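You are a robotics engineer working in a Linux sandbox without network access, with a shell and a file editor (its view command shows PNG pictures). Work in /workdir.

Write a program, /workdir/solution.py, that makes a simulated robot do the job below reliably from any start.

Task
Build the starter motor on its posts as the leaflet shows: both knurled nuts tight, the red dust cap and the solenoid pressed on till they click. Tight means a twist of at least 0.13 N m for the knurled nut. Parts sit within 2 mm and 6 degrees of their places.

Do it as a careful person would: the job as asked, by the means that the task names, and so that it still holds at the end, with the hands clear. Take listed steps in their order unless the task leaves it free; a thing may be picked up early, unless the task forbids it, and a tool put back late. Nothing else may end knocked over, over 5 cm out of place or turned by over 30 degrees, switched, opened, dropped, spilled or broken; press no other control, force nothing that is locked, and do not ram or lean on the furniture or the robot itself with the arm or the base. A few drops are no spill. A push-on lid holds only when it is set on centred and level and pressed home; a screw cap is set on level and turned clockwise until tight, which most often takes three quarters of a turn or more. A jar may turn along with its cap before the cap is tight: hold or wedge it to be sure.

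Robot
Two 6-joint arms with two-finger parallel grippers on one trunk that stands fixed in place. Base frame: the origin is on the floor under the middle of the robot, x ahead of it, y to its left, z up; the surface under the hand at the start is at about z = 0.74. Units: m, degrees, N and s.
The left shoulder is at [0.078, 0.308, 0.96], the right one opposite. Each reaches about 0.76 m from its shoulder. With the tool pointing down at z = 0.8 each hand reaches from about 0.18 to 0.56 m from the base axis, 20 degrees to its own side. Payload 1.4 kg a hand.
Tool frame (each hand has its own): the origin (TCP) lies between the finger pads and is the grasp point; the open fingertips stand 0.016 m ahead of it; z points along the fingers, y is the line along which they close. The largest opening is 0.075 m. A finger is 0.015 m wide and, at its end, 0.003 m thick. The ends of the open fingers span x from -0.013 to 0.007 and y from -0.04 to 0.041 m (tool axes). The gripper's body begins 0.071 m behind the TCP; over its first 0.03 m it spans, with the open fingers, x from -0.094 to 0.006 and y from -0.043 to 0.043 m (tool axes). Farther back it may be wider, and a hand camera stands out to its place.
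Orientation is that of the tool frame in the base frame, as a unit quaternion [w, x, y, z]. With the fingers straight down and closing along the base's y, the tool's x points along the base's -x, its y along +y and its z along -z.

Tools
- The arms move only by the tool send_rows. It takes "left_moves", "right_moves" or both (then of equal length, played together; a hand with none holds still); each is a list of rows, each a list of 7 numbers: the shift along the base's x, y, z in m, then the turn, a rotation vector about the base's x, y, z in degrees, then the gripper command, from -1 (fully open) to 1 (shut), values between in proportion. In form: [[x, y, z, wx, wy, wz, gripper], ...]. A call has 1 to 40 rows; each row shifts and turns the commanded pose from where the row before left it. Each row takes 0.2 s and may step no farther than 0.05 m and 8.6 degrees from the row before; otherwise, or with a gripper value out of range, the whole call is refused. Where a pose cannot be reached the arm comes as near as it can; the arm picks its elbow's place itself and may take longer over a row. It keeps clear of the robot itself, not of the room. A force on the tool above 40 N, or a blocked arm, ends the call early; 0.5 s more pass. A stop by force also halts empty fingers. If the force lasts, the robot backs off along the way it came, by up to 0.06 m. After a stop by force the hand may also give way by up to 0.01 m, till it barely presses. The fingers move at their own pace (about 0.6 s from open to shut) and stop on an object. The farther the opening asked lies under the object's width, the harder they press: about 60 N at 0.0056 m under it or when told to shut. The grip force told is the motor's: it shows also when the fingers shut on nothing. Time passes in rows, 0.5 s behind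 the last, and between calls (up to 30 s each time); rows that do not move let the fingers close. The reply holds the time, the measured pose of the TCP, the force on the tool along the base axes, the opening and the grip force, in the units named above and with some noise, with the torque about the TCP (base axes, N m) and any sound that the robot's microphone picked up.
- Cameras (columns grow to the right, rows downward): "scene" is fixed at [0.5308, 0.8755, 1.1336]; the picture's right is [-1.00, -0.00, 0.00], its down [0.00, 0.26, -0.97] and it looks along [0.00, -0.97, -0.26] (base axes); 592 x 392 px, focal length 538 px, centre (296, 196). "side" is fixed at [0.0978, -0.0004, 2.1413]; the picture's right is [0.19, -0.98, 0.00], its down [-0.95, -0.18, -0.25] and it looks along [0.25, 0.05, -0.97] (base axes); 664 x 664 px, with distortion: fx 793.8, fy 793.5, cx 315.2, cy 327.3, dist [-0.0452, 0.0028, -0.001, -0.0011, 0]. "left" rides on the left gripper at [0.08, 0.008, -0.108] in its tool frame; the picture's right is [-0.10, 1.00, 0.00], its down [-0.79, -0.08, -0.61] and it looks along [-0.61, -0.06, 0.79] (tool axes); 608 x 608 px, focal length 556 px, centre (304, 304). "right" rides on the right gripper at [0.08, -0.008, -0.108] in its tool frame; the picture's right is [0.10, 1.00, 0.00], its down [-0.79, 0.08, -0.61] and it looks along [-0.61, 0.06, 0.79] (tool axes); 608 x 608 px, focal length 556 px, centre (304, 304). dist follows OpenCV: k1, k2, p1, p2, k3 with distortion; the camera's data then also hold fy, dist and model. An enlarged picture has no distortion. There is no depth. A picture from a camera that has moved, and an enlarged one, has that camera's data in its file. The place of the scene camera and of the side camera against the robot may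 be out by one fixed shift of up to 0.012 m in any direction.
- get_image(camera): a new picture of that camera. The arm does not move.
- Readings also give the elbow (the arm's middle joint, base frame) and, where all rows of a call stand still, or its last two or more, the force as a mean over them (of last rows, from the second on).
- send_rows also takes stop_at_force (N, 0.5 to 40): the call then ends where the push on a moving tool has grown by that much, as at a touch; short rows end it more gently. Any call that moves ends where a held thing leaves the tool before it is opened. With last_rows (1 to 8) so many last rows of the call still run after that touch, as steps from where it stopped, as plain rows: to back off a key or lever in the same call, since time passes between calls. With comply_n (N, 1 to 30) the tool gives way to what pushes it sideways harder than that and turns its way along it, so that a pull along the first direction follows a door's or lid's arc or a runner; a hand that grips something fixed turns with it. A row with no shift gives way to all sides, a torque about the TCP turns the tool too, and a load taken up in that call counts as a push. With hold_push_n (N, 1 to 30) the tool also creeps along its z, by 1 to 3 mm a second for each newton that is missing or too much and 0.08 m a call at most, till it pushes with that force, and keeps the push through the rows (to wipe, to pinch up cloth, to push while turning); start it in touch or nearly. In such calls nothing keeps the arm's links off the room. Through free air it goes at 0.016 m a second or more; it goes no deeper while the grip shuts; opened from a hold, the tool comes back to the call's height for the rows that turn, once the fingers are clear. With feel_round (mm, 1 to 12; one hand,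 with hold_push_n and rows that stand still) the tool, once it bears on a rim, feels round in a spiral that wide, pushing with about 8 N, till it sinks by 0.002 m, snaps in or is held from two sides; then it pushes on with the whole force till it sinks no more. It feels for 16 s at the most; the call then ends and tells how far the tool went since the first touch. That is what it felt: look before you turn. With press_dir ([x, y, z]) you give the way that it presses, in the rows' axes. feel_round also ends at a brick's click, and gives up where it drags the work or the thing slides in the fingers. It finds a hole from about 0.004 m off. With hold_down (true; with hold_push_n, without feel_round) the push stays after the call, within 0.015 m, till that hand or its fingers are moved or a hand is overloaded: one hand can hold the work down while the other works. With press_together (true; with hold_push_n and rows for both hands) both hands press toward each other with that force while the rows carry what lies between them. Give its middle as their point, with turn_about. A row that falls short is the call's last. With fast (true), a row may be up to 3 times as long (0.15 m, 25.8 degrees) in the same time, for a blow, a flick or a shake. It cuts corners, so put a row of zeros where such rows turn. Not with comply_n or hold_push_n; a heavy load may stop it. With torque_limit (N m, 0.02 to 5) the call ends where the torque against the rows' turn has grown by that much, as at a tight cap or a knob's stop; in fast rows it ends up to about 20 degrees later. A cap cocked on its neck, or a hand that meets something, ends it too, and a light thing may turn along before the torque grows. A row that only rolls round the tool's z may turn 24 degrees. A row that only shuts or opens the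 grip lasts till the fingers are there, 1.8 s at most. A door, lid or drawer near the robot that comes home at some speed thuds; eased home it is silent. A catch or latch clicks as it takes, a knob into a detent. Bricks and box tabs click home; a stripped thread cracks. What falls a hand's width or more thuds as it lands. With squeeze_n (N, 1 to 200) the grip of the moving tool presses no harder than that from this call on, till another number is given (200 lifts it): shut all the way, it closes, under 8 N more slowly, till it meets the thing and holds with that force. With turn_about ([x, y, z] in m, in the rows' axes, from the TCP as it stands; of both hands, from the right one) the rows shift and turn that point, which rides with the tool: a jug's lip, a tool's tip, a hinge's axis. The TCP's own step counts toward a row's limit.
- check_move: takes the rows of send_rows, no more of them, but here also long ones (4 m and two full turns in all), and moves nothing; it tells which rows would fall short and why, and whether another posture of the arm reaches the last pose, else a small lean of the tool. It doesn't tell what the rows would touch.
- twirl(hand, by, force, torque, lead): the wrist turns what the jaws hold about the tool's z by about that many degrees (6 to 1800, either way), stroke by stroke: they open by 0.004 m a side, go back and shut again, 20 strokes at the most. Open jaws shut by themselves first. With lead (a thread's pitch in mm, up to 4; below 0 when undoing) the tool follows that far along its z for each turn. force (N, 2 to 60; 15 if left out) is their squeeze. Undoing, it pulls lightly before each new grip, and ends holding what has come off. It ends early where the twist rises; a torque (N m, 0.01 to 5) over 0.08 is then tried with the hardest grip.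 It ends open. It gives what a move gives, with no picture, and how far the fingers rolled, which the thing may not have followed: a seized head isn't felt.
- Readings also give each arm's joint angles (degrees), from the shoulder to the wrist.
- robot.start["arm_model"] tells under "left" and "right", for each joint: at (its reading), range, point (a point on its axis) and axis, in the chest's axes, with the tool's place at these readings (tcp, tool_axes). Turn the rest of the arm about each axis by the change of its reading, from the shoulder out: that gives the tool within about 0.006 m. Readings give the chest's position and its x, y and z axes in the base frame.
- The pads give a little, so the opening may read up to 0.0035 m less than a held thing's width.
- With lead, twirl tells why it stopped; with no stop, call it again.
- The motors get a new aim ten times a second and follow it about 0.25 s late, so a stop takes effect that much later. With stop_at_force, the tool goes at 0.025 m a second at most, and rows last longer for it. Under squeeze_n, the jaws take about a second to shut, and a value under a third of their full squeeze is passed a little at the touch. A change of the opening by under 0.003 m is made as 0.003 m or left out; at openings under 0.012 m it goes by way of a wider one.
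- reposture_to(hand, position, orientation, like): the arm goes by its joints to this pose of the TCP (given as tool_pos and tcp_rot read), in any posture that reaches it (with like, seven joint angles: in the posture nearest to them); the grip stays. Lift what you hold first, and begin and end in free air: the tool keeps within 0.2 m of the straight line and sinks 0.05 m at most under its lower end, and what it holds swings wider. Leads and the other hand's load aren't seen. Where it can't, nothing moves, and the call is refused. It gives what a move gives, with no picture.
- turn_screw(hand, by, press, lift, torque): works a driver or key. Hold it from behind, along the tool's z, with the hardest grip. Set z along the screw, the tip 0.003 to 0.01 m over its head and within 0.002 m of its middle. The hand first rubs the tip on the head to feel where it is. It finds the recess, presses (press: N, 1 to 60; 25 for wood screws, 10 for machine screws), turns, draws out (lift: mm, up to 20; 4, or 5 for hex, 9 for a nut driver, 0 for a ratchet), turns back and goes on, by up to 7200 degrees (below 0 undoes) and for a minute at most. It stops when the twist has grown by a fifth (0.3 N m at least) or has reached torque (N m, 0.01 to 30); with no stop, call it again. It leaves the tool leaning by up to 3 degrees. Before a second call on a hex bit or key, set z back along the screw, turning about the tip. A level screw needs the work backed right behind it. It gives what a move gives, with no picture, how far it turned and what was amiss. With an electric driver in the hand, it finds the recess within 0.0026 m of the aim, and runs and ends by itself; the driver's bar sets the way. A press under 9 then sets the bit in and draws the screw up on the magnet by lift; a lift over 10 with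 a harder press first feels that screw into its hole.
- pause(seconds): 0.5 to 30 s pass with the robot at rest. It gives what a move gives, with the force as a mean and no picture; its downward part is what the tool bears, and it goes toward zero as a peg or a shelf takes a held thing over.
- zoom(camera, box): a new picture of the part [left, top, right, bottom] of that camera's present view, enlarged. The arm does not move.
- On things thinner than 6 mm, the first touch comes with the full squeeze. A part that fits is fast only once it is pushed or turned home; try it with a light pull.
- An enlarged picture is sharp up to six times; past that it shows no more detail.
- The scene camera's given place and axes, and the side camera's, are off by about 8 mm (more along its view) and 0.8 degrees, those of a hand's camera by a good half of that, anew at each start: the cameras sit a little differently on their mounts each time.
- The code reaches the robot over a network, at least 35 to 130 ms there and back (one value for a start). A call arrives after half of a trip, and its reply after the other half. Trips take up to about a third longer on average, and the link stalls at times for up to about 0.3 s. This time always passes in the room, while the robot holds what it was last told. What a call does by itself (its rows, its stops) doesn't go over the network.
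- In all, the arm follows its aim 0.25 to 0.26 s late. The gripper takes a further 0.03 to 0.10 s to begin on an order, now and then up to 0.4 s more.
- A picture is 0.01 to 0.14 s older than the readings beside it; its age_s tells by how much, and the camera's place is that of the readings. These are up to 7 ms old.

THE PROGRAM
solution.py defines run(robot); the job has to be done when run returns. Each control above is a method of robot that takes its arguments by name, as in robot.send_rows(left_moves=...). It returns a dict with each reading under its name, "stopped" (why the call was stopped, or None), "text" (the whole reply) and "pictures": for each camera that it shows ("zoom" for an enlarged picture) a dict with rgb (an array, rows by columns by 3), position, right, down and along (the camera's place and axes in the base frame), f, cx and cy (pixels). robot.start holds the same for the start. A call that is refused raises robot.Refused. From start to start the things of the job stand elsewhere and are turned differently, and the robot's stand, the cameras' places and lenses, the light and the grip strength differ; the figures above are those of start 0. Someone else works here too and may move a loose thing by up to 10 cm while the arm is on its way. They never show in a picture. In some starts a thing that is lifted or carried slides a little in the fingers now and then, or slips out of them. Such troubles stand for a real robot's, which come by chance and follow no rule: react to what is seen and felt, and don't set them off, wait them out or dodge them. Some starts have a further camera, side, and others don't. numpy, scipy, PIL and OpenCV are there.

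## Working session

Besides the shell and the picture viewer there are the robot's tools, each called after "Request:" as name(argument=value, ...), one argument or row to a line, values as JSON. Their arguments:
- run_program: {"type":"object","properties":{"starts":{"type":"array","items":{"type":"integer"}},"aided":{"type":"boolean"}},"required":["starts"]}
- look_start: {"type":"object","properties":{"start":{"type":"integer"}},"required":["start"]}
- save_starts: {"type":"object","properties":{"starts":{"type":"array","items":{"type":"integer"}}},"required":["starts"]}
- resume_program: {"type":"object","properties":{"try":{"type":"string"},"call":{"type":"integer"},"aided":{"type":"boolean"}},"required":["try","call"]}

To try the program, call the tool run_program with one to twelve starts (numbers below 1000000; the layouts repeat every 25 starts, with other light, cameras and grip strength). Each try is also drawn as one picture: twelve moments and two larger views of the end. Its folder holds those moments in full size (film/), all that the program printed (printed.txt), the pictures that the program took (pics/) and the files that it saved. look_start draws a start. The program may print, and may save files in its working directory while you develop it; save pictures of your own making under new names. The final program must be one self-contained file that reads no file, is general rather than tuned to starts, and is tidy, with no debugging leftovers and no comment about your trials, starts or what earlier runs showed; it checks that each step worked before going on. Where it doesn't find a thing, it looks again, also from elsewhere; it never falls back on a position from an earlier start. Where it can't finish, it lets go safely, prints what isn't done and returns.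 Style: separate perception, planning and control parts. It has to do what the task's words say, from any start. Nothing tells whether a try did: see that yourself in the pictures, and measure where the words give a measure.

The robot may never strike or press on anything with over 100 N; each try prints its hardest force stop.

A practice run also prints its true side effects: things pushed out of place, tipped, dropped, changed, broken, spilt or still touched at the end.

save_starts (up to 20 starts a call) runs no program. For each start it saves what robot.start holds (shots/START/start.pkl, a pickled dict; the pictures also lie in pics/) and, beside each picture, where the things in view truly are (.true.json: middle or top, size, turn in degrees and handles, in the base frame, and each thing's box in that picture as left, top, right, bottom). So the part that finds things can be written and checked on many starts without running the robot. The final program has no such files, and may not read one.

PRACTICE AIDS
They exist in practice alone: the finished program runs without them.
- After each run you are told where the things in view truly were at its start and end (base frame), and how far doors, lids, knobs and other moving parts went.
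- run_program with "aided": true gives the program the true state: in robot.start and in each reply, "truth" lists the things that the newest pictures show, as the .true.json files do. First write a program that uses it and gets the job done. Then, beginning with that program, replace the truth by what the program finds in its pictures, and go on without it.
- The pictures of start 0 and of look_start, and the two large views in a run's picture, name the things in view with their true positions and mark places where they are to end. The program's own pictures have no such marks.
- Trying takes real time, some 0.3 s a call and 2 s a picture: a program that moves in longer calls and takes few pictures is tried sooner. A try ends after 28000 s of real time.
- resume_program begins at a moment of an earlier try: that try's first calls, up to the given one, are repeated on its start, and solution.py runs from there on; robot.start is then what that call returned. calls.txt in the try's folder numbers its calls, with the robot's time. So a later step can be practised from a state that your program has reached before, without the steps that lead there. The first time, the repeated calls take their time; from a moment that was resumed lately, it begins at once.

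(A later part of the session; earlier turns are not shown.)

```bash
cd /workdir && cat src/j_arms.py src/m_mover.py src/b_kinematics.py
```

```text
from f_calibration import *
from i_routes import *

FRICTION = np.array([0.16, 0.48, 0.36, 0.25, 0.28, 0.22])
STIFFNESS = np.radians([75, 70, 75, 10.5, 10.5, 10.5])
STEP_SCATTER = np.array([0.16, 0.10, 0.11, 0.10, 0.09, 0.08])
BLOCKING_STRAIN = np.array([1.3, 1.8, 2.0, 4.0, 3.5, 3.0])
JOINT_SETS = np.array(list(itertools.product((False, True), repeat=6))[1:])
SHOULDER_JOINT = np.eye(6)[1]


class Stuck(Exception):
    """Something that was tried did not work out."""


class Dropped(Stuck):
    """A part has left the hand."""

    def __init__(self, kind, where):
        super().__init__(f"the {kind.name} has left the hand")
        self.kind, self.where = kind, where


def grip_value(opening):
    return float(np.clip(1 - 2 * opening / FULL_OPENING, -1, 1))


class Arm:
    """One arm: what it was told, what it reads, and what it holds.

    Each joint trails its aim by a bias and by its friction, on the side given by way. The orders sent lie beyond
    the aims by what the joints give under a force: the load's weight, less any push. lash tells on which side of its
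    play the first joint lies. fix takes the calibrated tool pose to the true one as last seen near here. exit lists
    the points through which the tool gets back into free air."""

    def __init__(self, hand, reply):
        self.hand, self.grip, self.load = hand, -1.0, None
        self.q = joint_reading(reply, hand)
        self.aim, self.told, self.way = self.q.copy(), self.q.copy(), np.zeros(6)
        self.bias, self.friction = np.zeros(6), FRICTION.copy()
        self.lash, self.fix, self.push, self.astray, self.exit = 0.0, np.eye(4), 0.0, False, []
        self.free_twists = []
        self.read(reply)

    def read(self, reply, passing=()):
        q = joint_reading(reply, self.hand)
        first = [self.q[0], *(p[0] for p in passing if abs(p[0] - q[0]) > 0.8), q[0]]
        for change in np.diff(first):
            self.lash = float(np.clip(self.lash + change * (abs(change) > 0.04) / USUAL_PLAY, -1, 1))
        self.q, self.width = q, reply[self.hand + "_width"]

    def hold(self, load):
        self.load, self.push, self.bias = load, 0.0, self.bias * (self.weight < 0.3)

    @property
    def weight(self):
        return self.load.kind.grams * 9.81e-3 if self.load else 0.0

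    @property
    def posture(self):
        return Posture(self.hand, self.q, self.lash)

    @property
    def strain(self):
        """By how many degrees each joint is held back from its aim, beyond what is usual."""
        return self.aim - self.q - self.bias - self.way * self.friction

    @property
    def blocked(self):
        return bool((np.abs(self.strain) > BLOCKING_STRAIN).any())

    def learn_trail(self, before):
        """Learns from how the joints have come to rest after a move through free air."""
        surprise = np.clip(self.strain, -0.8, 0.8) * (np.abs(self.q - before) > 0.15)
        self.bias = np.clip(self.bias + 0.3 * surprise, -1.5, 1.5)
        self.friction = np.clip(self.friction + 0.17 * surprise * self.way, 0.5 * FRICTION, 2.2 * FRICTION)

    def give(self, q, force):
        """By how many degrees the joints give way to a force on the middle of what the hand holds."""
        point = apply(arm_chain(self.hand, q)[0], self.load.middle if self.load else EZ * 0.012)
        return np.degrees(force @ jacobian(self.hand, q, point)[:3]) / STIFFNESS

    def order_for(self, aim):
        return aim + self.give(aim, EZ * (self.weight - self.push))

    def slack_aim(self):
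        """An aim that urges the joints on less, so that a jolt leaves the arm where it is."""
        way, self.way = self.way, np.zeros(6)
        return self.aim - way * 0.7 * FRICTION

    def aims_along(self, joints):
        """Aims that take the joints through some angles. Joints that needn't move keep their aims."""
        aim, anchor, aims = self.aim.copy(), self.q.copy(), []
        for q in joints:
            moved = np.abs(q - anchor) > 0.1
            self.way[moved], anchor[moved] = np.sign(q - anchor)[moved], q[moved]
            aim[moved] = (q + self.bias + self.way * self.friction)[moved]
            aims.append(aim.copy())
        return aims

    def aim_after(self, step):
        """The aim for a small step of some joints. A joint that goes on the same way is always urged further."""
        way = np.sign(step)
        change = self.q + step + self.bias + way * self.friction - self.aim
        change = way * np.maximum(way * change, np.maximum(0.6 * np.abs(step), 0.12))
        self.way = np.where(step != 0, way, self.way)
        return self.aim + change


class Rig:
    """Moves the arms, in true coordinates."""

    def __init__(self, robot, calibration):
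        self.robot, self.calibration, self.reply = robot, calibration, robot.start
        self.arms, self.heard = {hand: Arm(hand, robot.start) for hand in HANDS}, ""

    def tool(self, hand):
        arm = self.arms[hand]
        return arm.fix @ self.calibration.tool(arm.posture)

    def joints(self, hand):
        return self.arms[hand].q + self.calibration.offsets(hand)

    def bodies(self, hand):
        """A hand as shapes, with what it holds."""
        arm, tool = self.arms[hand], self.tool(hand)
        held = [(arm.load.kind.shape, tool @ arm.load.T)] if arm.load else []
        return gripper_bodies(tool, arm.width) + held

    def take_reply(self, reply, aims=None):
        self.reply = reply
        for hand, arm in self.arms.items():
            arm.read(reply, (aims or {}).get(hand, ()))

    def rebase(self, hand):
        arm = self.arms[hand]
        arm.told, arm.way, arm.push, arm.astray = arm.q.copy(), np.zeros(6), 0.0, True
        arm.aim = arm.q - arm.give(arm.q, EZ * arm.weight)

    def resync(self, hand):
        """Gives an arm in free air its order anew, whole, after a move that fell short left that order in doubt."""
        arm = self.arms[hand]
        arm.aim, arm.way = arm.q.copy(), np.zeros(6)
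        order = arm.order_for(arm.aim)
        tool = arm_chain(hand, order)[0]
        try:
            self.take_reply(self.robot.reposture_to(hand=hand, position=tool[:3, 3].tolist(), like=np.insert(order, 2, 0).tolist(),
                                                    orientation=np.roll(Rotation.from_matrix(tool[:3, :3]).as_quat(), 1).tolist()))
            arm.told, arm.bias, arm.astray = order, np.zeros(6), False
        except self.robot.Refused:
            arm.aim = arm.told - arm.give(arm.q, EZ * arm.weight)

    def play(self, aims, pace=1.0, rest=0, free=False, grip=None, **options):
        """Takes the arms through their lists of aims together.

        rest is the number of still rows after the move, and grip their grip; free says that nothing is touched."""
        before = {hand: self.arms[hand].q for hand in aims}
        rows = {}
        for hand, corners in aims.items():
            arm = self.arms[hand]
            tools, orders = [arm_chain(hand, arm.told)[0]], [arm.order_for(aim) for aim in corners]
            for a, b in zip([arm.told, *orders], orders):
                tools += joint_steps(hand, a, b, 0.048 * pace, 8.4 * pace)[1]
            rows[hand] = [[*(b[:3, 3] - a[:3, 3]).tolist(), *np.degrees(rotvec(b[:3, :3] @ a[:3, :3].T)).tolist(), arm.grip]
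                          for a, b in zip(tools, tools[1:])]
            arm.aim, arm.told = corners[-1], orders[-1]
        count = max(map(len, rows.values())) + rest
        for hand in rows:
            self.arms[hand].grip = self.arms[hand].grip if grip is None else grip
            rows[hand] += [[0.0] * 6 + [self.arms[hand].grip]] * (count - len(rows[hand]))
        for first in range(0, count, 40):
            reply = self.robot.send_rows(**{hand + "_moves": rows[hand][first:first + 40] for hand in rows}, **options)
            trouble = reply["stopped"] or ("out of reach" in reply["text"] and "a pose was out of reach")
            self.heard += reply.get("heard") or ""
            self.take_reply(reply, aims if trouble or first + 40 >= count else None)
            for hand, arm in self.arms.items():
                lost = arm.load if arm.load and arm.width < max(0.35 * arm.load.width, arm.load.width - 9 * MM) else None
                if lost or (hand in aims and arm.load and "left the tool" in str(trouble)):
                    lost, arm.load = arm.load, None
                    self.rebase(hand)
                    raise Dropped(lost.kind, apply(self.tool(hand), lost.middle))
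            if trouble:
                for hand in aims:
                    self.rebase(hand)
                note("stopped", text=[line for line in reply["text"].split("\n") if "stopped" in line or "out of reach" in line])
                raise Stuck("a move was cut short")
        for hand in aims if free else ():
            if not self.arms[hand].blocked:
                self.arms[hand].learn_trail(before[hand])

    def travel(self, paths, pace=1.0):
        """Follows paths of true joint angles through free air."""
        for hand in paths:
            self.arms[hand].fix, self.arms[hand].exit = np.eye(4), []
            if self.arms[hand].astray:
                self.resync(hand)
        self.play({hand: self.arms[hand].aims_along(np.array(path) - self.calibration.offsets(hand))
                   for hand, path in paths.items()}, pace, rest=2, free=True)

    def motor_angles(self, hand, tools):
        """The readings at which the tool is at some true poses."""
        arm = self.arms[hand]
        joints = solve_joints(hand, inv(arm.fix) @ np.array(tools))[0]
        lash = np.clip(arm.lash + (joints[-1, 0] - self.joints(hand)[0]) / USUAL_PLAY, -1, 1)
        return np.clip(joints - self.calibration.offsets(hand, lash), JOINT_LOW - 1, JOINT_HIGH + 1)

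    def follow(self, hand, tools, **options):
        self.play({hand: self.arms[hand].aims_along(self.motor_angles(hand, tools))}, **options)

    def go_straight(self, hand, goal, stride=0.02, **options):
        """Moves the tool along a line, by a stride a row."""
        start = self.tool(hand)
        distance, angle = gap(start, goal)
        shares = np.linspace(0, 1, int(max(distance / stride, angle / 6)) + 2)[1:]
        self.follow(hand, [blend(start, goal, s) for s in shares], **options)

    def step_joints(self, hand, step, **options):
        self.play({hand: [self.arms[hand].aim_after(step)]}, **options)

    def miss(self, hand, goal, point, tolerances):
        """How far a point of the tool is from where a goal pose has it, and the tool's turn, in tolerances."""
        tool = self.tool(hand)
        return motion_between(tool, goal, apply(tool, point)) / in_metres(tolerances)

    def is_within(self, hand, goal, point, tolerances):
        x, y, z, *turns = self.miss(hand, goal, point, tolerances)
        return max(math.hypot(x, y), abs(z), np.linalg.norm(turns)) < 1

    def settle(self, hand, goal, point, tolerances, tries=5):
        """Brings the tool to a pose within tolerances (mm and degrees, base axes), moving as few joints as it can."""
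        for _ in range(tries):
            if self.is_within(hand, goal, point, tolerances):
                return True
            arm = self.arms[hand]
            rates = jacobian(hand, self.joints(hand), apply(self.calibration.tool(arm.posture), point))
            step = surest_step(rates / in_metres(tolerances)[:, None], self.miss(hand, goal, point, tolerances), arm.way)
            self.step_joints(hand, step, rest=1 + int(np.abs(step).max() > 0.6), free=True)
            if arm.blocked:
                note("blocked", strain=arm.strain)
                raise Stuck("the hand has met something")
        return self.is_within(hand, goal, point, tolerances)

    def set_opening(self, hand, opening):
        self.arms[hand].grip = grip_value(opening)
        self.play({hand: [self.arms[hand].aim]})

    def let_go(self, hand, opening):
        arm = self.arms[hand]
        arm.hold(None)
        arm.grip = grip_value(opening)
        self.play({hand: [arm.slack_aim()]}, rest=1)

    def shut(self, hand, squeeze):
        self.play({hand: [self.arms[hand].slack_aim()]}, rest=1, grip=1.0, squeeze_n=squeeze)


def in_metres(tolerances):
    return np.r_[np.array(tolerances[:3]) * MM, np.radians(tolerances[3:])]


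def surest_step(rates, miss, way):
    """The step of the joints that is likeliest to end near the goal, given how each joint that moves will scatter."""
    options = []
    for joints in JOINT_SETS:
        used, step = rates[:, joints], np.zeros(6)
        step[joints] = np.linalg.solve(used.T @ used + 0.3 * np.eye(joints.sum()), used.T @ miss)
        scatter = rates * joints * (STEP_SCATTER + 0.04 * (step * way <= 0) + 0.04 * np.abs(step))
        spread, left = scatter @ scatter.T + 0.25 * np.eye(6), miss - rates @ step
        if np.abs(step[joints]).min() > 0.06 or joints.all():
            options.append((left @ np.linalg.solve(spread, left) + np.linalg.slogdet(spread)[1], step))
    return min(options, key=lambda option: option[0])[1]
from k_sight import *

PARKED = {hand: pose(leaning_tool(10 * SIDE[hand], 10), (0.3, 0.42 * SIDE[hand], 1.04)) for hand in HANDS}


class Mover:
    """Takes the arms through free air."""

    def __init__(self, rig, calibration, world):
        self.rig, self.calibration, self.world = rig, calibration, world

    def traveller(self, hand, opening=None, sweep=()):
        """sweep lists poses that the other hand is going to take."""
        arm, rival = self.rig.arms[hand], other(hand)
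        balls = [arm_balls(rival, q) for q in [self.rig.joints(rival), *(solve_joints(rival, sweep)[0] if len(sweep) else ())]]
        return Traveller(self.world, hand, arm.width if opening is None else opening, arm.load and arm.load.body,
                         tuple(map(np.concatenate, zip(*balls))))

    def set_opening(self, hand, opening):
        """Opens or shuts an empty hand, after lifting it to where there is room for that."""
        rig = self.rig
        if abs(rig.arms[hand].width - opening) > 2 * MM:
            traveller, here = self.traveller(hand), rig.joints(hand)
            widths = sorted((rig.arms[hand].width, opening))
            for joints in [here] + [traveller.lifted(here, up) for up in (0.03, 0.06, 0.1, 0.15)]:
                if traveller.obstacles.clearance(arm_chain(hand, joints)[0][None], *widths)[0] > 7 * MM:
                    break
            if joints is not here:
                self.go(hand, joints)
            rig.set_opening(hand, opening)

    def park(self, hand):
        if gap(self.rig.tool(hand), PARKED[hand])[0] > 0.03:
            self.go(hand, solve_joints(hand, PARKED[hand])[0][0], make_room=False)

    def go(self, hand, joints, opening=None, make_room=True):
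        """Takes an arm to some joint angles, parking the other if that is in the way."""
        if opening is not None:
            self.set_opening(hand, opening)
        traveller = self.traveller(hand)
        crowded = make_room and traveller.arm_gap(joints) < ARM_MARGIN + 30 * MM
        path = None if crowded else traveller.path(self.rig.joints(hand), joints)
        if path is None and make_room:
            self.park(other(hand))
            path = self.traveller(hand).path(self.rig.joints(hand), joints)
        if path is None:
            raise Stuck("there is no clear way")
        self.rig.travel({hand: path[0]}, path[1] * (0.6 if self.rig.arms[hand].load else 1))

    def go_to(self, hand, tool, opening=None):
        joints, margin = solve_joints(hand, tool)
        if margin[0] < -3:
            raise Stuck("a pose is out of reach")
        self.go(hand, np.clip(joints[0], JOINT_LOW + 3, JOINT_HIGH - 3), opening)

    def make_room(self, hand, sweep):
        """Parks the other arm if it is near any of some poses that a hand is going to take."""
        traveller = self.traveller(hand)
        if min(map(traveller.arm_gap, solve_joints(hand, sweep)[0])) < ARM_MARGIN + 10 * MM:
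            self.park(other(hand))

    def look_from(self, hand, points, distances, preference, occluders=(), sweep=()):
        """Takes a hand's camera to where it sees some points. Tells whether there is such a place."""
        choices = looking_tools(self.calibration.mount(hand), distances)
        joints = best_viewpoint(self.traveller(hand, FULL_OPENING, sweep), choices, points, occluders, preference,
                                self.rig.joints(hand))
        if joints is None:
            return False
        self.go(hand, joints, FULL_OPENING, make_room=False)
        return True

    def watch(self, hand, points, tool, sweep):
        """Brings the other hand's camera to where it sees some points from the side while a hand works at them."""
        own = unit(points.mean(0) - apply(tool, self.calibration.mount(hand)[:3, 3]))

        def preference(lines):
            length = np.linalg.norm(lines, axis=1)
            return 1.5 * (lines @ own / length) ** 2 + 1.5 * np.abs(lines[:, 2] / length + 0.55) + 4 * length

        occluders = gripper_bodies(tool, self.rig.arms[hand].width) + [(CAMERA_BODY, tool)] + self.world.motor()
        try:
            if self.look_from(other(hand), points, (0.22, 0.26, 0.31, 0.37), preference, occluders, sweep):
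                return [hand, other(hand)]
        except Stuck:
            self.back_out(other(hand))
        self.make_room(hand, sweep)
        return [hand]

    def back_out(self, hand):
        """Takes a hand back into free air after something has gone wrong."""
        rig, arm = self.rig, self.rig.arms[hand]
        arm.push, points, arm.exit = 0.0, arm.exit, []
        if not points and self.traveller(hand).room(rig.tool(hand)[None])[0] < 6 * MM:
            points = [rig.tool(hand)[:3, 3] + EZ * 0.04]
        for point in points:
            try:
                rig.go_straight(hand, pose(rig.tool(hand)[:3, :3], point), 0.008, rest=1)
            except Dropped:
                raise
            except Stuck:
                continue
from a_geometry import *

HANDS = ("left", "right")
SIDE = {"left": 1.0, "right": -1.0}
SHOULDER = np.array([0.06, 0.3, 0.96])
SHOULDER_OUT, UPPER_ARM, FOREARM, FOREARM_BEND, WRIST_LINK = 0.02, 0.264, 0.25224, 13.76, 0.074
WRIST_IN_TOOL = np.array([-0.044, 0.0, -0.1663])
JOINT_LOW = np.array([-148.0, -88.0, 2.0, -88.0, 2.0, -118.0])
JOINT_HIGH = np.array([173.0, 118.0, 175.0, 88.0, 178.0, 118.0])


def arm_chain(hand, q):
    """Tool pose, and a point on the axis and the axis of each of the six joints."""
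    side = SIDE[hand]
    out = heading(-side * q[0])
    normal = cross(EZ, out)

    def leaning(degrees):
        return out * math.sin(math.radians(degrees)) + EZ * math.cos(math.radians(degrees))

    base = SHOULDER * [1, side, 1]
    shoulder = base + SHOULDER_OUT * out
    elbow = shoulder + UPPER_ARM * leaning(q[1])
    wrist = elbow + FOREARM * leaning(q[1] + q[2] - FOREARM_BEND)
    link = leaning(q[1] + q[2] + q[3])
    hinge = wrist + WRIST_LINK * link
    hinge_axis = side * cross(link, normal)
    R = turn(hinge_axis, q[4] - 90) @ np.column_stack([cross(normal, link), normal, link])
    roll_axis = -side * R[:, 2]
    R = turn(roll_axis, q[5]) @ R
    points = np.array([base, shoulder, elbow, wrist, hinge, hinge])
    axes = np.array([-side * EZ, normal, normal, normal, hinge_axis, roll_axis])
    return pose(R, hinge - R @ WRIST_IN_TOOL), points, axes


def solve_joints(hand, poses):
    """Joint angles for tool poses (n, 4, 4), and by how many degrees each stays inside the joints' ranges."""
    poses = np.asarray(poses).reshape(-1, 4, 4)
    side = SIDE[hand]
    x, z = poses[:, :3, 0], poses[:, :3, 2]
    hinge = poses[:, :3, 3] + poses[:, :3, :3] @ WRIST_IN_TOOL - SHOULDER * [1, side, 1]
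    yaw = np.arctan2(hinge[:, 1], hinge[:, 0])
    c, s, zero = np.cos(yaw), np.sin(yaw), np.zeros(len(yaw))
    out, normal = np.stack([c, s, zero], 1), np.stack([-s, c, zero], 1)
    pitch = np.arctan2((z * out).sum(1), z[:, 2]) % (2 * np.pi)
    swing = np.arcsin(np.clip((z * normal).sum(1), -1, 1))
    x0 = out * np.cos(pitch)[:, None] - EZ * np.sin(pitch)[:, None]
    roll = np.arctan2((np.cross(x0, x) * z).sum(1), (x0 * x).sum(1))
    r = np.hypot(hinge[:, 0], hinge[:, 1]) - SHOULDER_OUT - WRIST_LINK * np.sin(pitch)
    h = hinge[:, 2] - WRIST_LINK * np.cos(pitch)
    reach = np.hypot(r, h)
    bend = np.arccos(np.clip((reach ** 2 - UPPER_ARM ** 2 - FOREARM ** 2) / (2 * UPPER_ARM * FOREARM), -1, 1))
    lift = np.arctan2(r, h) - np.arctan2(FOREARM * np.sin(bend), UPPER_ARM + FOREARM * np.cos(bend))
    q = np.degrees(np.stack([-side * yaw, lift, bend, pitch - lift - bend, side * swing, -side * roll], 1))
    q += [0, 0, FOREARM_BEND, -FOREARM_BEND, 90, 0]
    margin = np.minimum(q - JOINT_LOW, JOINT_HIGH - q).min(1)
    return q, np.minimum(margin, (UPPER_ARM + FOREARM - reach) / MM)


def jacobian(hand, q, point):
    """Shift of a point that rides with the tool, and the tool's turn (radians), for a degree of each joint."""
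    _, points, axes = arm_chain(hand, q)
    return np.vstack([np.cross(axes, point - points).T, axes.T]) * math.pi / 180


def tool_reading(reply, hand):
    w, x, y, z = reply[hand + "_tcp_rot"]
    return pose(Rotation.from_quat([x, y, z, w]).as_matrix(), reply[hand + "_tool_pos"])


def joint_reading(reply, hand):
    """The joint angles of a reply, refined with its reading of the tool's pose."""
    q, read = np.delete(np.array(reply[hand + "_joint angles"], float), 2), tool_reading(reply, hand)
    tool = arm_chain(hand, q)[0]
    weights = np.repeat([1 / (0.1 * MM), 1 / 1e-3], 3)
    miss = np.r_[read[:3, 3] - tool[:3, 3], rotvec(read[:3, :3] @ tool[:3, :3].T)] * weights
    rates = jacobian(hand, q, tool[:3, 3]) * weights[:, None]
    return q + np.linalg.solve(rates.T @ rates + np.eye(6) / 0.04 ** 2, rates.T @ miss)
```

```bash
cd /workdir && cat src/n_handling.py src/p_job.py dev/devjob.py dev/exp1.py dev/exp3.py solution.py
```

```text
from m_mover import *


class Missing(Stuck):
    """A part is not where it was last seen."""

    def __init__(self, thing):
        super().__init__(f"the {thing.kind.name} is not where it was")
        self.thing = thing


class Skill:
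    """Something that one hand does in the course of a transfer."""

    def __init__(self, job, hand):
        self.rig, self.sight, self.mover, self.world = job.rig, job.sight, job.mover, job.world
        self.hand, self.arm = hand, job.rig.arms[hand]

    @property
    def tool(self):
        return self.rig.tool(self.hand)

    def release(self, opening, way):
        self.arm.exit = [self.tool[:3, 3] + way]
        self.rig.let_go(self.hand, opening)
        self.rig.go_straight(self.hand, raised(self.tool, way), 0.012)
        self.arm.exit = []


class Picking(Skill):
    """Takes up a loose part."""

    def __init__(self, job, transfer):
        super().__init__(job, transfer.hand)
        self.site, self.take, self.thing = transfer.source, transfer.take, transfer.source.thing
        self.grip = self.site.grips.tools[self.take.index]

    @property
    def goal(self):
        return self.thing.T @ self.grip

    def locate(self):
        """Measures the part from where the hand's camera is."""
        thing = self.thing
        view = self.sight.picture(self.hand, thing.middle, thing.kind.shape.radius + 15 * MM)
        fit = self.sight.measure_thing(thing, view, 10)
        note("locate", [view], [(thing.kind.shape, fit.seen_at)], fit=fit, moved=motion_between(thing.T, fit.T, thing.middle))
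        if fit.score < 0.4:
            raise Missing(thing)
        thing.T, self.arm.fix = fit.T, fit.T @ inv(fit.seen_at[0])

    def inspect(self):
        thing, skin = self.thing, self.thing.kind.shape.skin

        def preference(lines):
            length = np.linalg.norm(lines, axis=1)
            return 4 * length + np.abs(lines[:, 2] / length + 0.75)

        if not self.mover.look_from(self.hand, apply(thing.T, skin[::len(skin) // 20 + 1]), (0.18, 0.23, 0.3), preference,
                                    self.world.bodies(without=thing)):
            raise Stuck(f"the {thing.kind.name} can't be seen")
        self.locate()

    def approach(self):
        """Brings the open hand to the start of its way in, measuring the part from as near as it can."""
        hand, take = self.hand, self.take
        nearer = [raised(self.goal, unit(take.way) * d) for d in np.arange(min(np.linalg.norm(take.way), 0.05), 0.012, -0.005)]
        shares = [self.sight.would_show(hand, tool, take.opening, self.thing) for tool in nearer]
        self.mover.make_room(hand, [self.goal, raised(self.goal, take.way)])
        if max(shares) < 0.5:
            self.inspect()
        self.mover.go_to(hand, raised(self.goal, take.way), take.opening)
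        self.arm.exit = [self.tool[:3, 3]]
        if max(shares) >= 0.5:
            lookout = next(tool for tool, share in zip(nearer, shares) if share > max(shares) - 0.1)
            if gap(lookout, self.tool)[0] > 8 * MM:
                self.rig.go_straight(hand, lookout, 0.02, rest=1, free=True)
            self.locate()
        distance, angle = gap(self.goal, self.site.tools[take.index])
        if distance > 9 * MM or angle > 12:
            raise Stuck(f"the {self.thing.kind.name} lies otherwise than was planned for")

    def feel_ground(self):
        """Sets the open fingertips lightly on the ground round the part, to learn how high the hand truly is."""
        rig, hand, arm = self.rig, self.hand, self.arm
        spot = self.thing.middle - EZ * self.thing.kind.height / 2

        def over_ground(tool):
            return apply(tool, gripper_points(np.array([arm.width]))[0])[:, 2].min() - spot[2]

        sink = jacobian(hand, rig.joints(hand), spot)[2, 1]
        rig.go_straight(hand, raised(self.goal, -EZ * (over_ground(self.goal) + 3 * MM)), 0.006, rest=1)
        for _ in range(4):
            before = over_ground(self.tool)
            rig.step_joints(hand, SHOULDER_JOINT * 3 * MM / -sink, rest=1)
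            error = over_ground(self.tool)
            note("touch", before=before / MM, error=error / MM, strain=arm.strain)
            if before - error < 0.7 * MM and arm.strain[1] > 0.25:
                break
        line = spot - apply(self.tool, self.rig.calibration.mount(hand)[:3, 3])
        arm.fix = shifted(arm.fix, line / -line[2] * np.clip(error + 0.2 * MM, -3.5 * MM, 3.5 * MM))
        rig.go_straight(hand, self.goal, 0.006, rest=2, free=True)

    def run(self):
        rig, hand, arm, thing, take, grips = self.rig, self.hand, self.arm, self.thing, self.take, self.site.grips
        self.approach()
        rig.go_straight(hand, raised(self.goal, unit(take.way) * 4 * MM), 0.015, rest=2, free=True)
        if grips.shallow[take.index]:
            self.feel_ground()
        tolerances = (1.0, 1.0, 0.4, 3, 3, 4) if grips.shallow[take.index] else (1.3, 1.3, 1.0, 2, 2, 3)
        rig.settle(hand, self.goal, EZ * 13 * MM, tolerances, 7)
        note("at grip", miss=motion_between(self.tool, self.goal, self.goal[:3, 3]))
        rig.shut(hand, thing.kind.squeeze)
        note("shut", width=arm.width, miss=motion_between(self.tool, self.goal, self.goal[:3, 3]))
        width = grips.width[take.index]
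        if abs(arm.width - width + 1.2 * MM) > 3.5 * MM or arm.width < 0.4 * width:
            self.release(take.opening, take.way)
            raise Stuck(f"the grip has missed the {thing.kind.name}")
        held = inv(self.tool) @ thing.T
        arm.hold(Load(thing.kind, shifted(held, EY * (inv(self.grip) - held)[1, 3]), grips, take.index))
        self.world.loose.remove(thing)
        lifted = raised(self.tool, EZ * self.site.headroom())
        arm.exit = [lifted[:3, 3], lifted[:3, 3] + take.carry]
        rig.go_straight(hand, lifted, 0.008)
        rig.go_straight(hand, raised(lifted, take.carry), 0.015)
        arm.exit = []


class Placing(Skill):
    """Puts down what a hand holds."""

    def __init__(self, job, transfer):
        super().__init__(job, transfer.hand)
        self.site, self.give, self.load = transfer.target, transfer.give, self.arm.load
        self.planned = self.site.tools[self.give.index]
        if self.load.kind.flips and (self.planned @ self.load.T)[:3, 2] @ self.site.T[:3, 2] < 0:
            self.load.T = self.load.T @ pose(turn(EX, 180), EZ * self.load.kind.height)

    def tool_for(self, T):
        """The tool pose that has the part at a pose, turned about its axis as near as it can be to the plan."""
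        tools = T @ spins(np.arange(0, 360, self.load.kind.period or 2)) @ inv(self.load.T)
        return tools[np.einsum("nij,ij->n", tools[:, :3, :3], self.planned[:3, :3]).argmax()]


class SettingDown(Placing):
    """Sets a part down on the board, to be gripped anew."""

    def run(self):
        rig, hand, arm, give = self.rig, self.hand, self.arm, self.give
        goal = self.tool_for(self.site.T)
        above = raised(goal, EZ * self.site.headroom())
        self.mover.make_room(hand, [goal, raised(above, give.carry)])
        self.mover.go_to(hand, raised(above, give.carry))
        arm.exit = [above[:3, 3], self.tool[:3, 3]]
        rig.go_straight(hand, above, 0.012, rest=2, free=True)
        rig.settle(hand, above, self.load.middle, (4, 4, 3, 1.5, 1.5, 5), 2)
        rig.go_straight(hand, raised(goal, -EZ * 2 * MM), 0.004, rest=1)
        sink = jacobian(hand, rig.joints(hand), apply(goal, self.load.middle))[2, 1]
        for _ in range(5):
            before = self.tool[2, 3]
            rig.step_joints(hand, SHOULDER_JOINT * 3 * MM / -sink, rest=1)
            note("set", over=(self.tool[2, 3] - goal[2, 3]) / MM, strain=arm.strain)
            if before - self.tool[2, 3] < MM and arm.strain[1] > 0.25:
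                break
        T = self.tool @ self.load.T
        self.world.loose.append(Thing(self.load.kind, shifted(T, EZ * (self.site.T[2, 3] - T[2, 3]))))
        self.release(give.opening, give.way)
from o_insertion import *


def blue_board(view):
    """The middle of the board as a fixed camera shows it."""
    xs, ys = np.meshgrid(np.arange(0.1, 0.8, 0.004), np.arange(-0.45, 0.5, 0.004), indexing="ij")
    pixels = view.project(np.dstack([xs, ys, 0 * xs + 0.752])).astype(np.float32)
    top = cv2.remap(view.rgb, pixels[..., 0], pixels[..., 1], cv2.INTER_LINEAR).astype(float) + 10
    blue = ((top[..., 2] / top[..., 0] > 1.25) & (top[..., 1] > 55)).astype(np.float32)
    cover = cv2.GaussianBlur(cv2.blur(blue, (137, 75), borderType=cv2.BORDER_CONSTANT), (0, 0), 3)
    k = np.unravel_index(cover.argmax(), cover.shape)
    return np.array([xs[k], ys[k], 0.752])


def housing_from_afar(view, near):
    starts = []
    for yaw in range(0, 360, 10):
        T = pose(turn(EZ, yaw), near)
        merit, shift = slide_search(HOUSING, T, view, 70, grain=1.5, most=200)
        starts.append((merit, slid(T, view, shift, apply(T, HOUSING.middle))))
    starts.sort(key=lambda start: -start[0])
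    return max((fit_pose(HOUSING, T, [view], stiffness(40, (1, 1, 8)), slack=5) for _, T in starts[:4]),
               key=lambda fit: fit.score)


class Job:
    def __init__(self, robot):
        self.robot = robot
        self.calibration = Calibration(robot.start)
        self.world = World(self.calibration.bench())
        self.rig = Rig(robot, self.calibration)
        self.sight = Sight(robot, self.rig, self.calibration, self.world)
        self.mover = Mover(self.rig, self.calibration, self.world)

    def calibrate(self):
        scene = view_of(self.robot.start["pictures"]["scene"])
        board = blue_board(scene)
        self.calibration.guess_bench(housing_from_afar(scene, board).T)
        self.world.bench, self.world.board = self.calibration.bench(), board[:2]
        self.world.fixtures = [(Shape([box(-300, 450, -500, 500, 100, 130, "black")]), self.world.bench)]
        for hand in HANDS:
            self.sight.learn_fingers(hand, self.robot.start["pictures"][hand])
        reach = 80
        for hand in HANDS:
            self.mover.park(other(hand))
            for azimuth, elevation in ((-10, 55), (-60, 70), (-35, 40)):
                wanted = heading(azimuth * SIDE[hand]) * math.cos(math.radians(elevation)) - EZ * math.sin(math.radians(elevation))
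                self.mover.look_from(hand, apply(self.world.bench, [[0, -0.015, 0.07]]), (0.3, 0.34),
                                     lambda lines: np.linalg.norm(lines - wanted * 0.3, axis=1) * 15)
                view = self.sight.picture(hand)
                if self.sight.learn_housing(view, reach):
                    reach = 30
                self.sight.learn_fingers(hand, dict(rgb=view.rgb, f=view.f, cx=view.centre[0], cy=view.centre[1]))
                self.world.bench = self.calibration.bench()
        self.world.fixtures = []

    def holder(self):
        return next((hand for hand in HANDS if self.rig.arms[hand].load), None)

    def advance(self, step, direct):
        """Takes a part one move nearer to its seat. Returns views of the seat if that move has put it there."""
        hand = self.holder()
        if hand:
            sources = [InHand(hand, self.rig.arms[hand].load)]
        else:
            sources = [Site(self.world, thing, thing.T) for thing in self.world.loose if thing.kind is step.kind]
        transfer, cost = min((next_transfer(self.world, source, step, direct) for source in sources), key=lambda plan: plan[1])
        if transfer is None:
            raise Stuck(f"there is no way to grip the {step.kind.name}")
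        note("==", kind=step.kind.name, hand=transfer.hand, cost=round(cost, 1), tilt=transfer.target.grips.tilt[transfer.give.index], lift=transfer.give.lift, direct=bool(transfer.target.step))
        if not hand:
            Picking(self, transfer).run()
        if transfer.target.step is None:
            return SettingDown(self, transfer).run()
        return INSERTIONS.get(step.kind, Insertion)(self, transfer).run()

    def check_seat(self, step, views):
        seat = self.world.seat(step)
        if step.kind is NUT:
            seat = shifted(seat, EZ * (NutInsertion.THREAD - step.seat[2]) * MM)
        fit = self.sight.measure_seated(step.kind, seat, views)
        note("after", views, [(step.kind.shape, fit.seen_at), (self.world.motor_shape(), [self.world.bench] * 2)], fit=fit,
             moved=motion_between(seat, fit.T, seat[:3, 3]), anchors=[v.anchor_score for v in views])
        T = fit.T if step.kind in LOOSELY_SEATED and fit.score > 0.45 else seat
        self.world.built.append(Thing(step.kind, inv(self.world.bench) @ T))
        return True

    def build(self, step):
        failures = 0
        for _ in range(8):
            try:
                views = self.advance(step, direct=failures < 2 or not self.holder())
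                if views and self.check_seat(step, views):
                    return
                failures = 0
            except Stuck as trouble:
                note("TROUBLE", trouble=trouble)
                failures += bool(self.holder())
                if isinstance(trouble, (Dropped, Missing)):
                    raise
                for hand in HANDS:
                    self.mover.back_out(hand)
        raise Stuck(f"the {step.kind.name} could not be put in its place")
"""The job with notes and overlay pictures, for practice runs."""
import sys,os,time,pickle,traceback
for p in ('src','dev','tools'): sys.path.insert(0,'/workdir/'+p)
from p_job import *
import devnote
from montage import montage
np.set_printoptions(precision=2,suppress=True,linewidth=200)
LOG=open('notes.txt','w')
def devlog(*w): print(*w,file=LOG,flush=True)
def draw(v,items,occ):
    im=(255*(v.rgb[:,:,::-1]/255.)**.75).astype(np.uint8).copy()
    for (sh,T),col in zip(items,((0,255,0),(255,0,255),(0,255,255))):
        P=seen_edges(sh,T,v,occ+[b for b in items if b[0] is not sh],most=1500)[0]
        for u in v.project(apply(T,P)): cv2.circle(im,(int((u[0]-.5)*16),int((u[1]-.5)*16)),10,col,-1,cv2.LINE_AA,4)
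    return im
class DevJob(Job):
    count=0
    def __init__(self,robot):
        super().__init__(robot); devnote.HOOK[0]=self.note
    def note(self,tag,views=(),shapes=(),**kw):
        self.count+=1; out=[]
        for k,x in kw.items():
            if k=='fit': out.append('score %s n %s'%(x.scores,x.counts.astype(int)))
            elif k in('moved','miss','sd'): out.append('%s %s'%(k,np.r_[x[:3]/MM,np.degrees(x[3:])]))
            else: out.append('%s %s'%(k,x))
        devlog('%3d %.1f'%(self.count,self.rig.reply['t']),tag,*out)
        if views:
            os.makedirs('n',exist_ok=True)
            ims=[draw(v,[(sh,Ts[i]) for sh,Ts in shapes],[]) for i,v in enumerate(views)]
            cv2.imwrite('n/%03d_%s.jpg'%(self.count,tag.replace(' ','_')),np.hstack(ims),[1,88])
            dump(self,'n/%03d.pkl'%self.count,views=list(views),shapes=[Ts for _,Ts in shapes])
BYNAME={k.name:k for k in KINDS}; BYNAME['starter armature']=ARMATURE
def from_truth(job,truth):
    for t in truth:
        k=BYNAME.get(t['name'])
        if k is None: continue
        R=turn(EZ,t['yaw']+(90 if k in(BRACKET,CARRIER) else 45 if k is BRUSH_PLATE else 0)); job.world.loose.append(Thing(k,pose(R,np.array(t['centre'])-R@k.shape.middle)))
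    if True:
        w=job.world; w.fixtures=[(k.shape,w.bench@pose(None,p)) for k,p in zip(HOLDERS,((.1305,-.0802,0),(.122,.1188,0)))]
        w.loose+=[Thing(CAP,pose(None,(.279,.04,.7395))),Thing(SOLENOID,resting_pose(SOLENOID,np.array([.635,-.19,.7395]),'lying',180))]
import copyreg
def kind_named(n): return BYNAME[n]
copyreg.pickle(Kind,lambda k:(kind_named,(k.name,)))
def unpack_view(d,jpg):
    v=View.__new__(View); v.__dict__=d; v.rgb=cv2.imdecode(jpg,1); v._levels={}; v.hands=[]; return v
copyreg.pickle(View,lambda v:(unpack_view,({k:x for k,x in v.__dict__.items() if k not in('rgb','_levels','hands')},cv2.imencode('.jpg',np.ascontiguousarray(v.rgb),[1,96,cv2.IMWRITE_JPEG_SAMPLING_FACTOR,cv2.IMWRITE_JPEG_SAMPLING_FACTOR_444])[1])))
def dump(job,name,**more):
    w=job.world; sh=w._shape; w._shape=(-1,None)
    pickle.dump(dict(world=w,arms=job.rig.arms,cal=job.calibration.__dict__,lenses={h:View(np.zeros((608,608,3),np.uint8),v.f,v.centre,v.camera) for h,v in job.sight.lenses.items()},reply={k:v for k,v in job.rig.reply.items() if k!='pictures'},count=job.count,**more),open(name,'wb')); w._shape=sh
def restore(name,robot=None):
    d=pickle.load(open(name,'rb')); job=DevJob.__new__(DevJob); job.robot=robot; job.count=d['count']
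    job.calibration=Calibration.__new__(Calibration); job.calibration.__dict__=d['cal']
    job.rig=Rig.__new__(Rig); job.rig.__dict__.update(robot=robot,calibration=job.calibration,reply=d['reply'],arms=d['arms'],heard='')
    job.world=d['world']; job.sight=Sight.__new__(Sight); job.sight.__dict__.update(robot=robot,rig=job.rig,calibration=job.calibration,lenses=d['lenses'],world=job.world)
    job.mover=Mover(job.rig,job.calibration,job.world); devnote.HOOK[0]=job.note
    for sh,_ in job.world.fixtures: sh._patches=None
    for a in job.rig.arms.values(): a.__dict__.setdefault('exit',[]); a.__dict__.setdefault('free_twists',[])
    for v in d.get('views',()): v.hands=job.sight.hands(v.posture.hand)
    job.saved=d; return job
class Counting:
    """wraps the robot, counts calls"""
    def __init__(s,robot,n=0): s._r=robot; s.start=robot.start; s.Refused=robot.Refused; s.n=n; s.real=0; s.log=[]; s.job=None
    def __getattr__(s,k):
        f=getattr(s._r,k)
        def g(**kw):
            t=time.time(); r=f(**kw); s.n+=1; s.real+=time.time()-t; s.last=r
            s.log.append(dict(n=s.n,real=time.time()-t,call=k,kw=kw,reply={a:b for a,b in r.items() if a not in('pictures','truth')},postures=s.job and {h:a.posture for h,a in s.job.rig.arms.items()},aims=s.job and {h:(a.aim.copy(),a.way.copy()) for h,a in s.job.rig.arms.items()}))
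            return r
        return g
def drive(robot,state,first,last,patch=None):
    """state: None (from the start) or a run folder whose s{first}.pkl is restored"""
    t0=time.time(); robot=Counting(robot)
    if state: job=restore(f'/workdir/runs/{state}/s{first}.pkl',robot); robot.n=job.saved['call']
    else: job=DevJob(robot)
    robot.job=job
    if patch and state: patch(job)
    if state:
        job.rig.take_reply(robot.start)
        for h in HANDS: job.rig.resync(h)
    try:
        if not state: job.calibrate(); from_truth(job,robot.start['truth']); patch and patch(job)
        for i in range(first,last+1):
            dump(job,f's{i}.pkl',call=robot.n); devlog('STEP',i,'call',robot.n,'real %.0f in calls %.0f'%(time.time()-t0,robot.real))
            if i<last: job.build(STEPS[i])
    except Exception:
        devlog(traceback.format_exc()); dump(job,'crash.pkl',call=robot.n)
    pickle.dump(robot.log,open('log.pkl','wb'))
import glob,json
def views_of_run(run,cal):
    """all hand-camera pictures of a run (not resumed) with poses by a calibration"""
    d='/workdir/runs/'+run; L=pickle.load(open(d+'/log.pkl','rb')); files=[f for f in sorted(glob.glob(d+'/pics/*.png')) if '/000_' not in f]; out=[]; last=None
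    for e in L:
        if e['call'] in('get_image','zoom'):
            f=files.pop(0); j=json.load(open(f[:-4]+'.json')); h=e['kw']['camera']
            if h not in HANDS: continue
            p=e.get('postures',{}).get(h) or Posture(h,joint_reading(last,h),0)
            v=View(cv2.imread(f)[:,:,::-1].copy(),j['f'],(j['cx'],j['cy']),cal.camera(p)); v.posture=p; v.width=last[h+'_width']; v.file=f; out.append(v)
        elif 'left_width' in e['reply']: last=e['reply']
    return out
from devjob import *
def strip(job):
    nut=[t for t in job.world.built if t.kind is NUT][1]
    T=Tightening(job,STEPS[14],nut); T.approach()
    for sq in (30,45,60):
        T.take_hold(sq); note('squeeze',sq=sq)
        for k in (1,2,2,2,2): T.turn(k)
        T.let_go(True)
        if 'crack' in job.rig.heard: break
def build(self,step):
    Job.build(self,step)
    if step is STEPS[14]:
        far,near=self.world.built[-2:]
        for st,nut,tight in ((STEPS[13],far,False),(step,near,True),(STEPS[13],far,True)):
            try: Tightening(self,st,nut).run(tight)
            except Stuck:
                devlog(traceback.format_exc())
                for h in HANDS:
                    self.rig.let_go(h,NUT_OPENING); self.mover.back_out(h)
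    if step.kind is SOLENOID: dump(self,'done.pkl',call=self.robot.n); strip(self)
DevJob.build=build
def patch(job):
    for t in job.world.loose:
        if t.kind is SPRING: t.T=shifted(t.T,EZ*.0007)
        if t.kind is SOLENOID: t.T=np.load('/workdir/scratch/sol.npy')
    job.world.built[-1].T=seat_pose(STEPS[12])
from devjob import *
def collect(robot):
    t0=time.time(); robot=Counting(robot); job=DevJob(robot); robot.job=job; views=[]
    pic=job.sight.picture
    def keep(*a,**k):
        v=pic(*a,**k); views.append(v); return v
    job.sight.picture=keep
    try:
        job.calibrate(); devlog('cal real %.0f in calls %.0f'%(time.time()-t0,robot.real))
        job.world.fixtures=[(Shape([box(-300,450,-500,500,100,130,"black")]),job.world.bench)]
        for hand in HANDS[::-1]:
            job.mover.park(other(hand))
            for x,y in ((.26,.09),(.45,.11),(.64,.09),(.64,.29),(.45,.3),(.26,.3)):
                p=np.array([x,.015+y*SIDE[hand],.75])
                ok=job.mover.look_from(hand,p[None],(.34,.38,.42,.47),lambda l: 3*np.abs(l[:,2]/np.linalg.norm(l,axis=1)+.87)+8*np.abs(np.linalg.norm(l,axis=1)-.38))
                v=job.sight.picture(hand); devlog(hand,p,ok,v.eye,v.camera[:3,2],job.rig.reply['t'])
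        devlog('real %.0f in calls %.0f'%(time.time()-t0,robot.real))
    except Exception: devlog(traceback.format_exc())
    job.world.fixtures=[]
    dump(job,'survey.pkl',views=views,call=robot.n)
import sys
sys.path.insert(0,'/workdir/dev')
def run(robot):
    if robot.start['t']>1:
        from exp1 import drive,patch
        drive(robot,'034_start87',13,18,patch)
    else:
        from exp3 import collect
        collect(robot)
```

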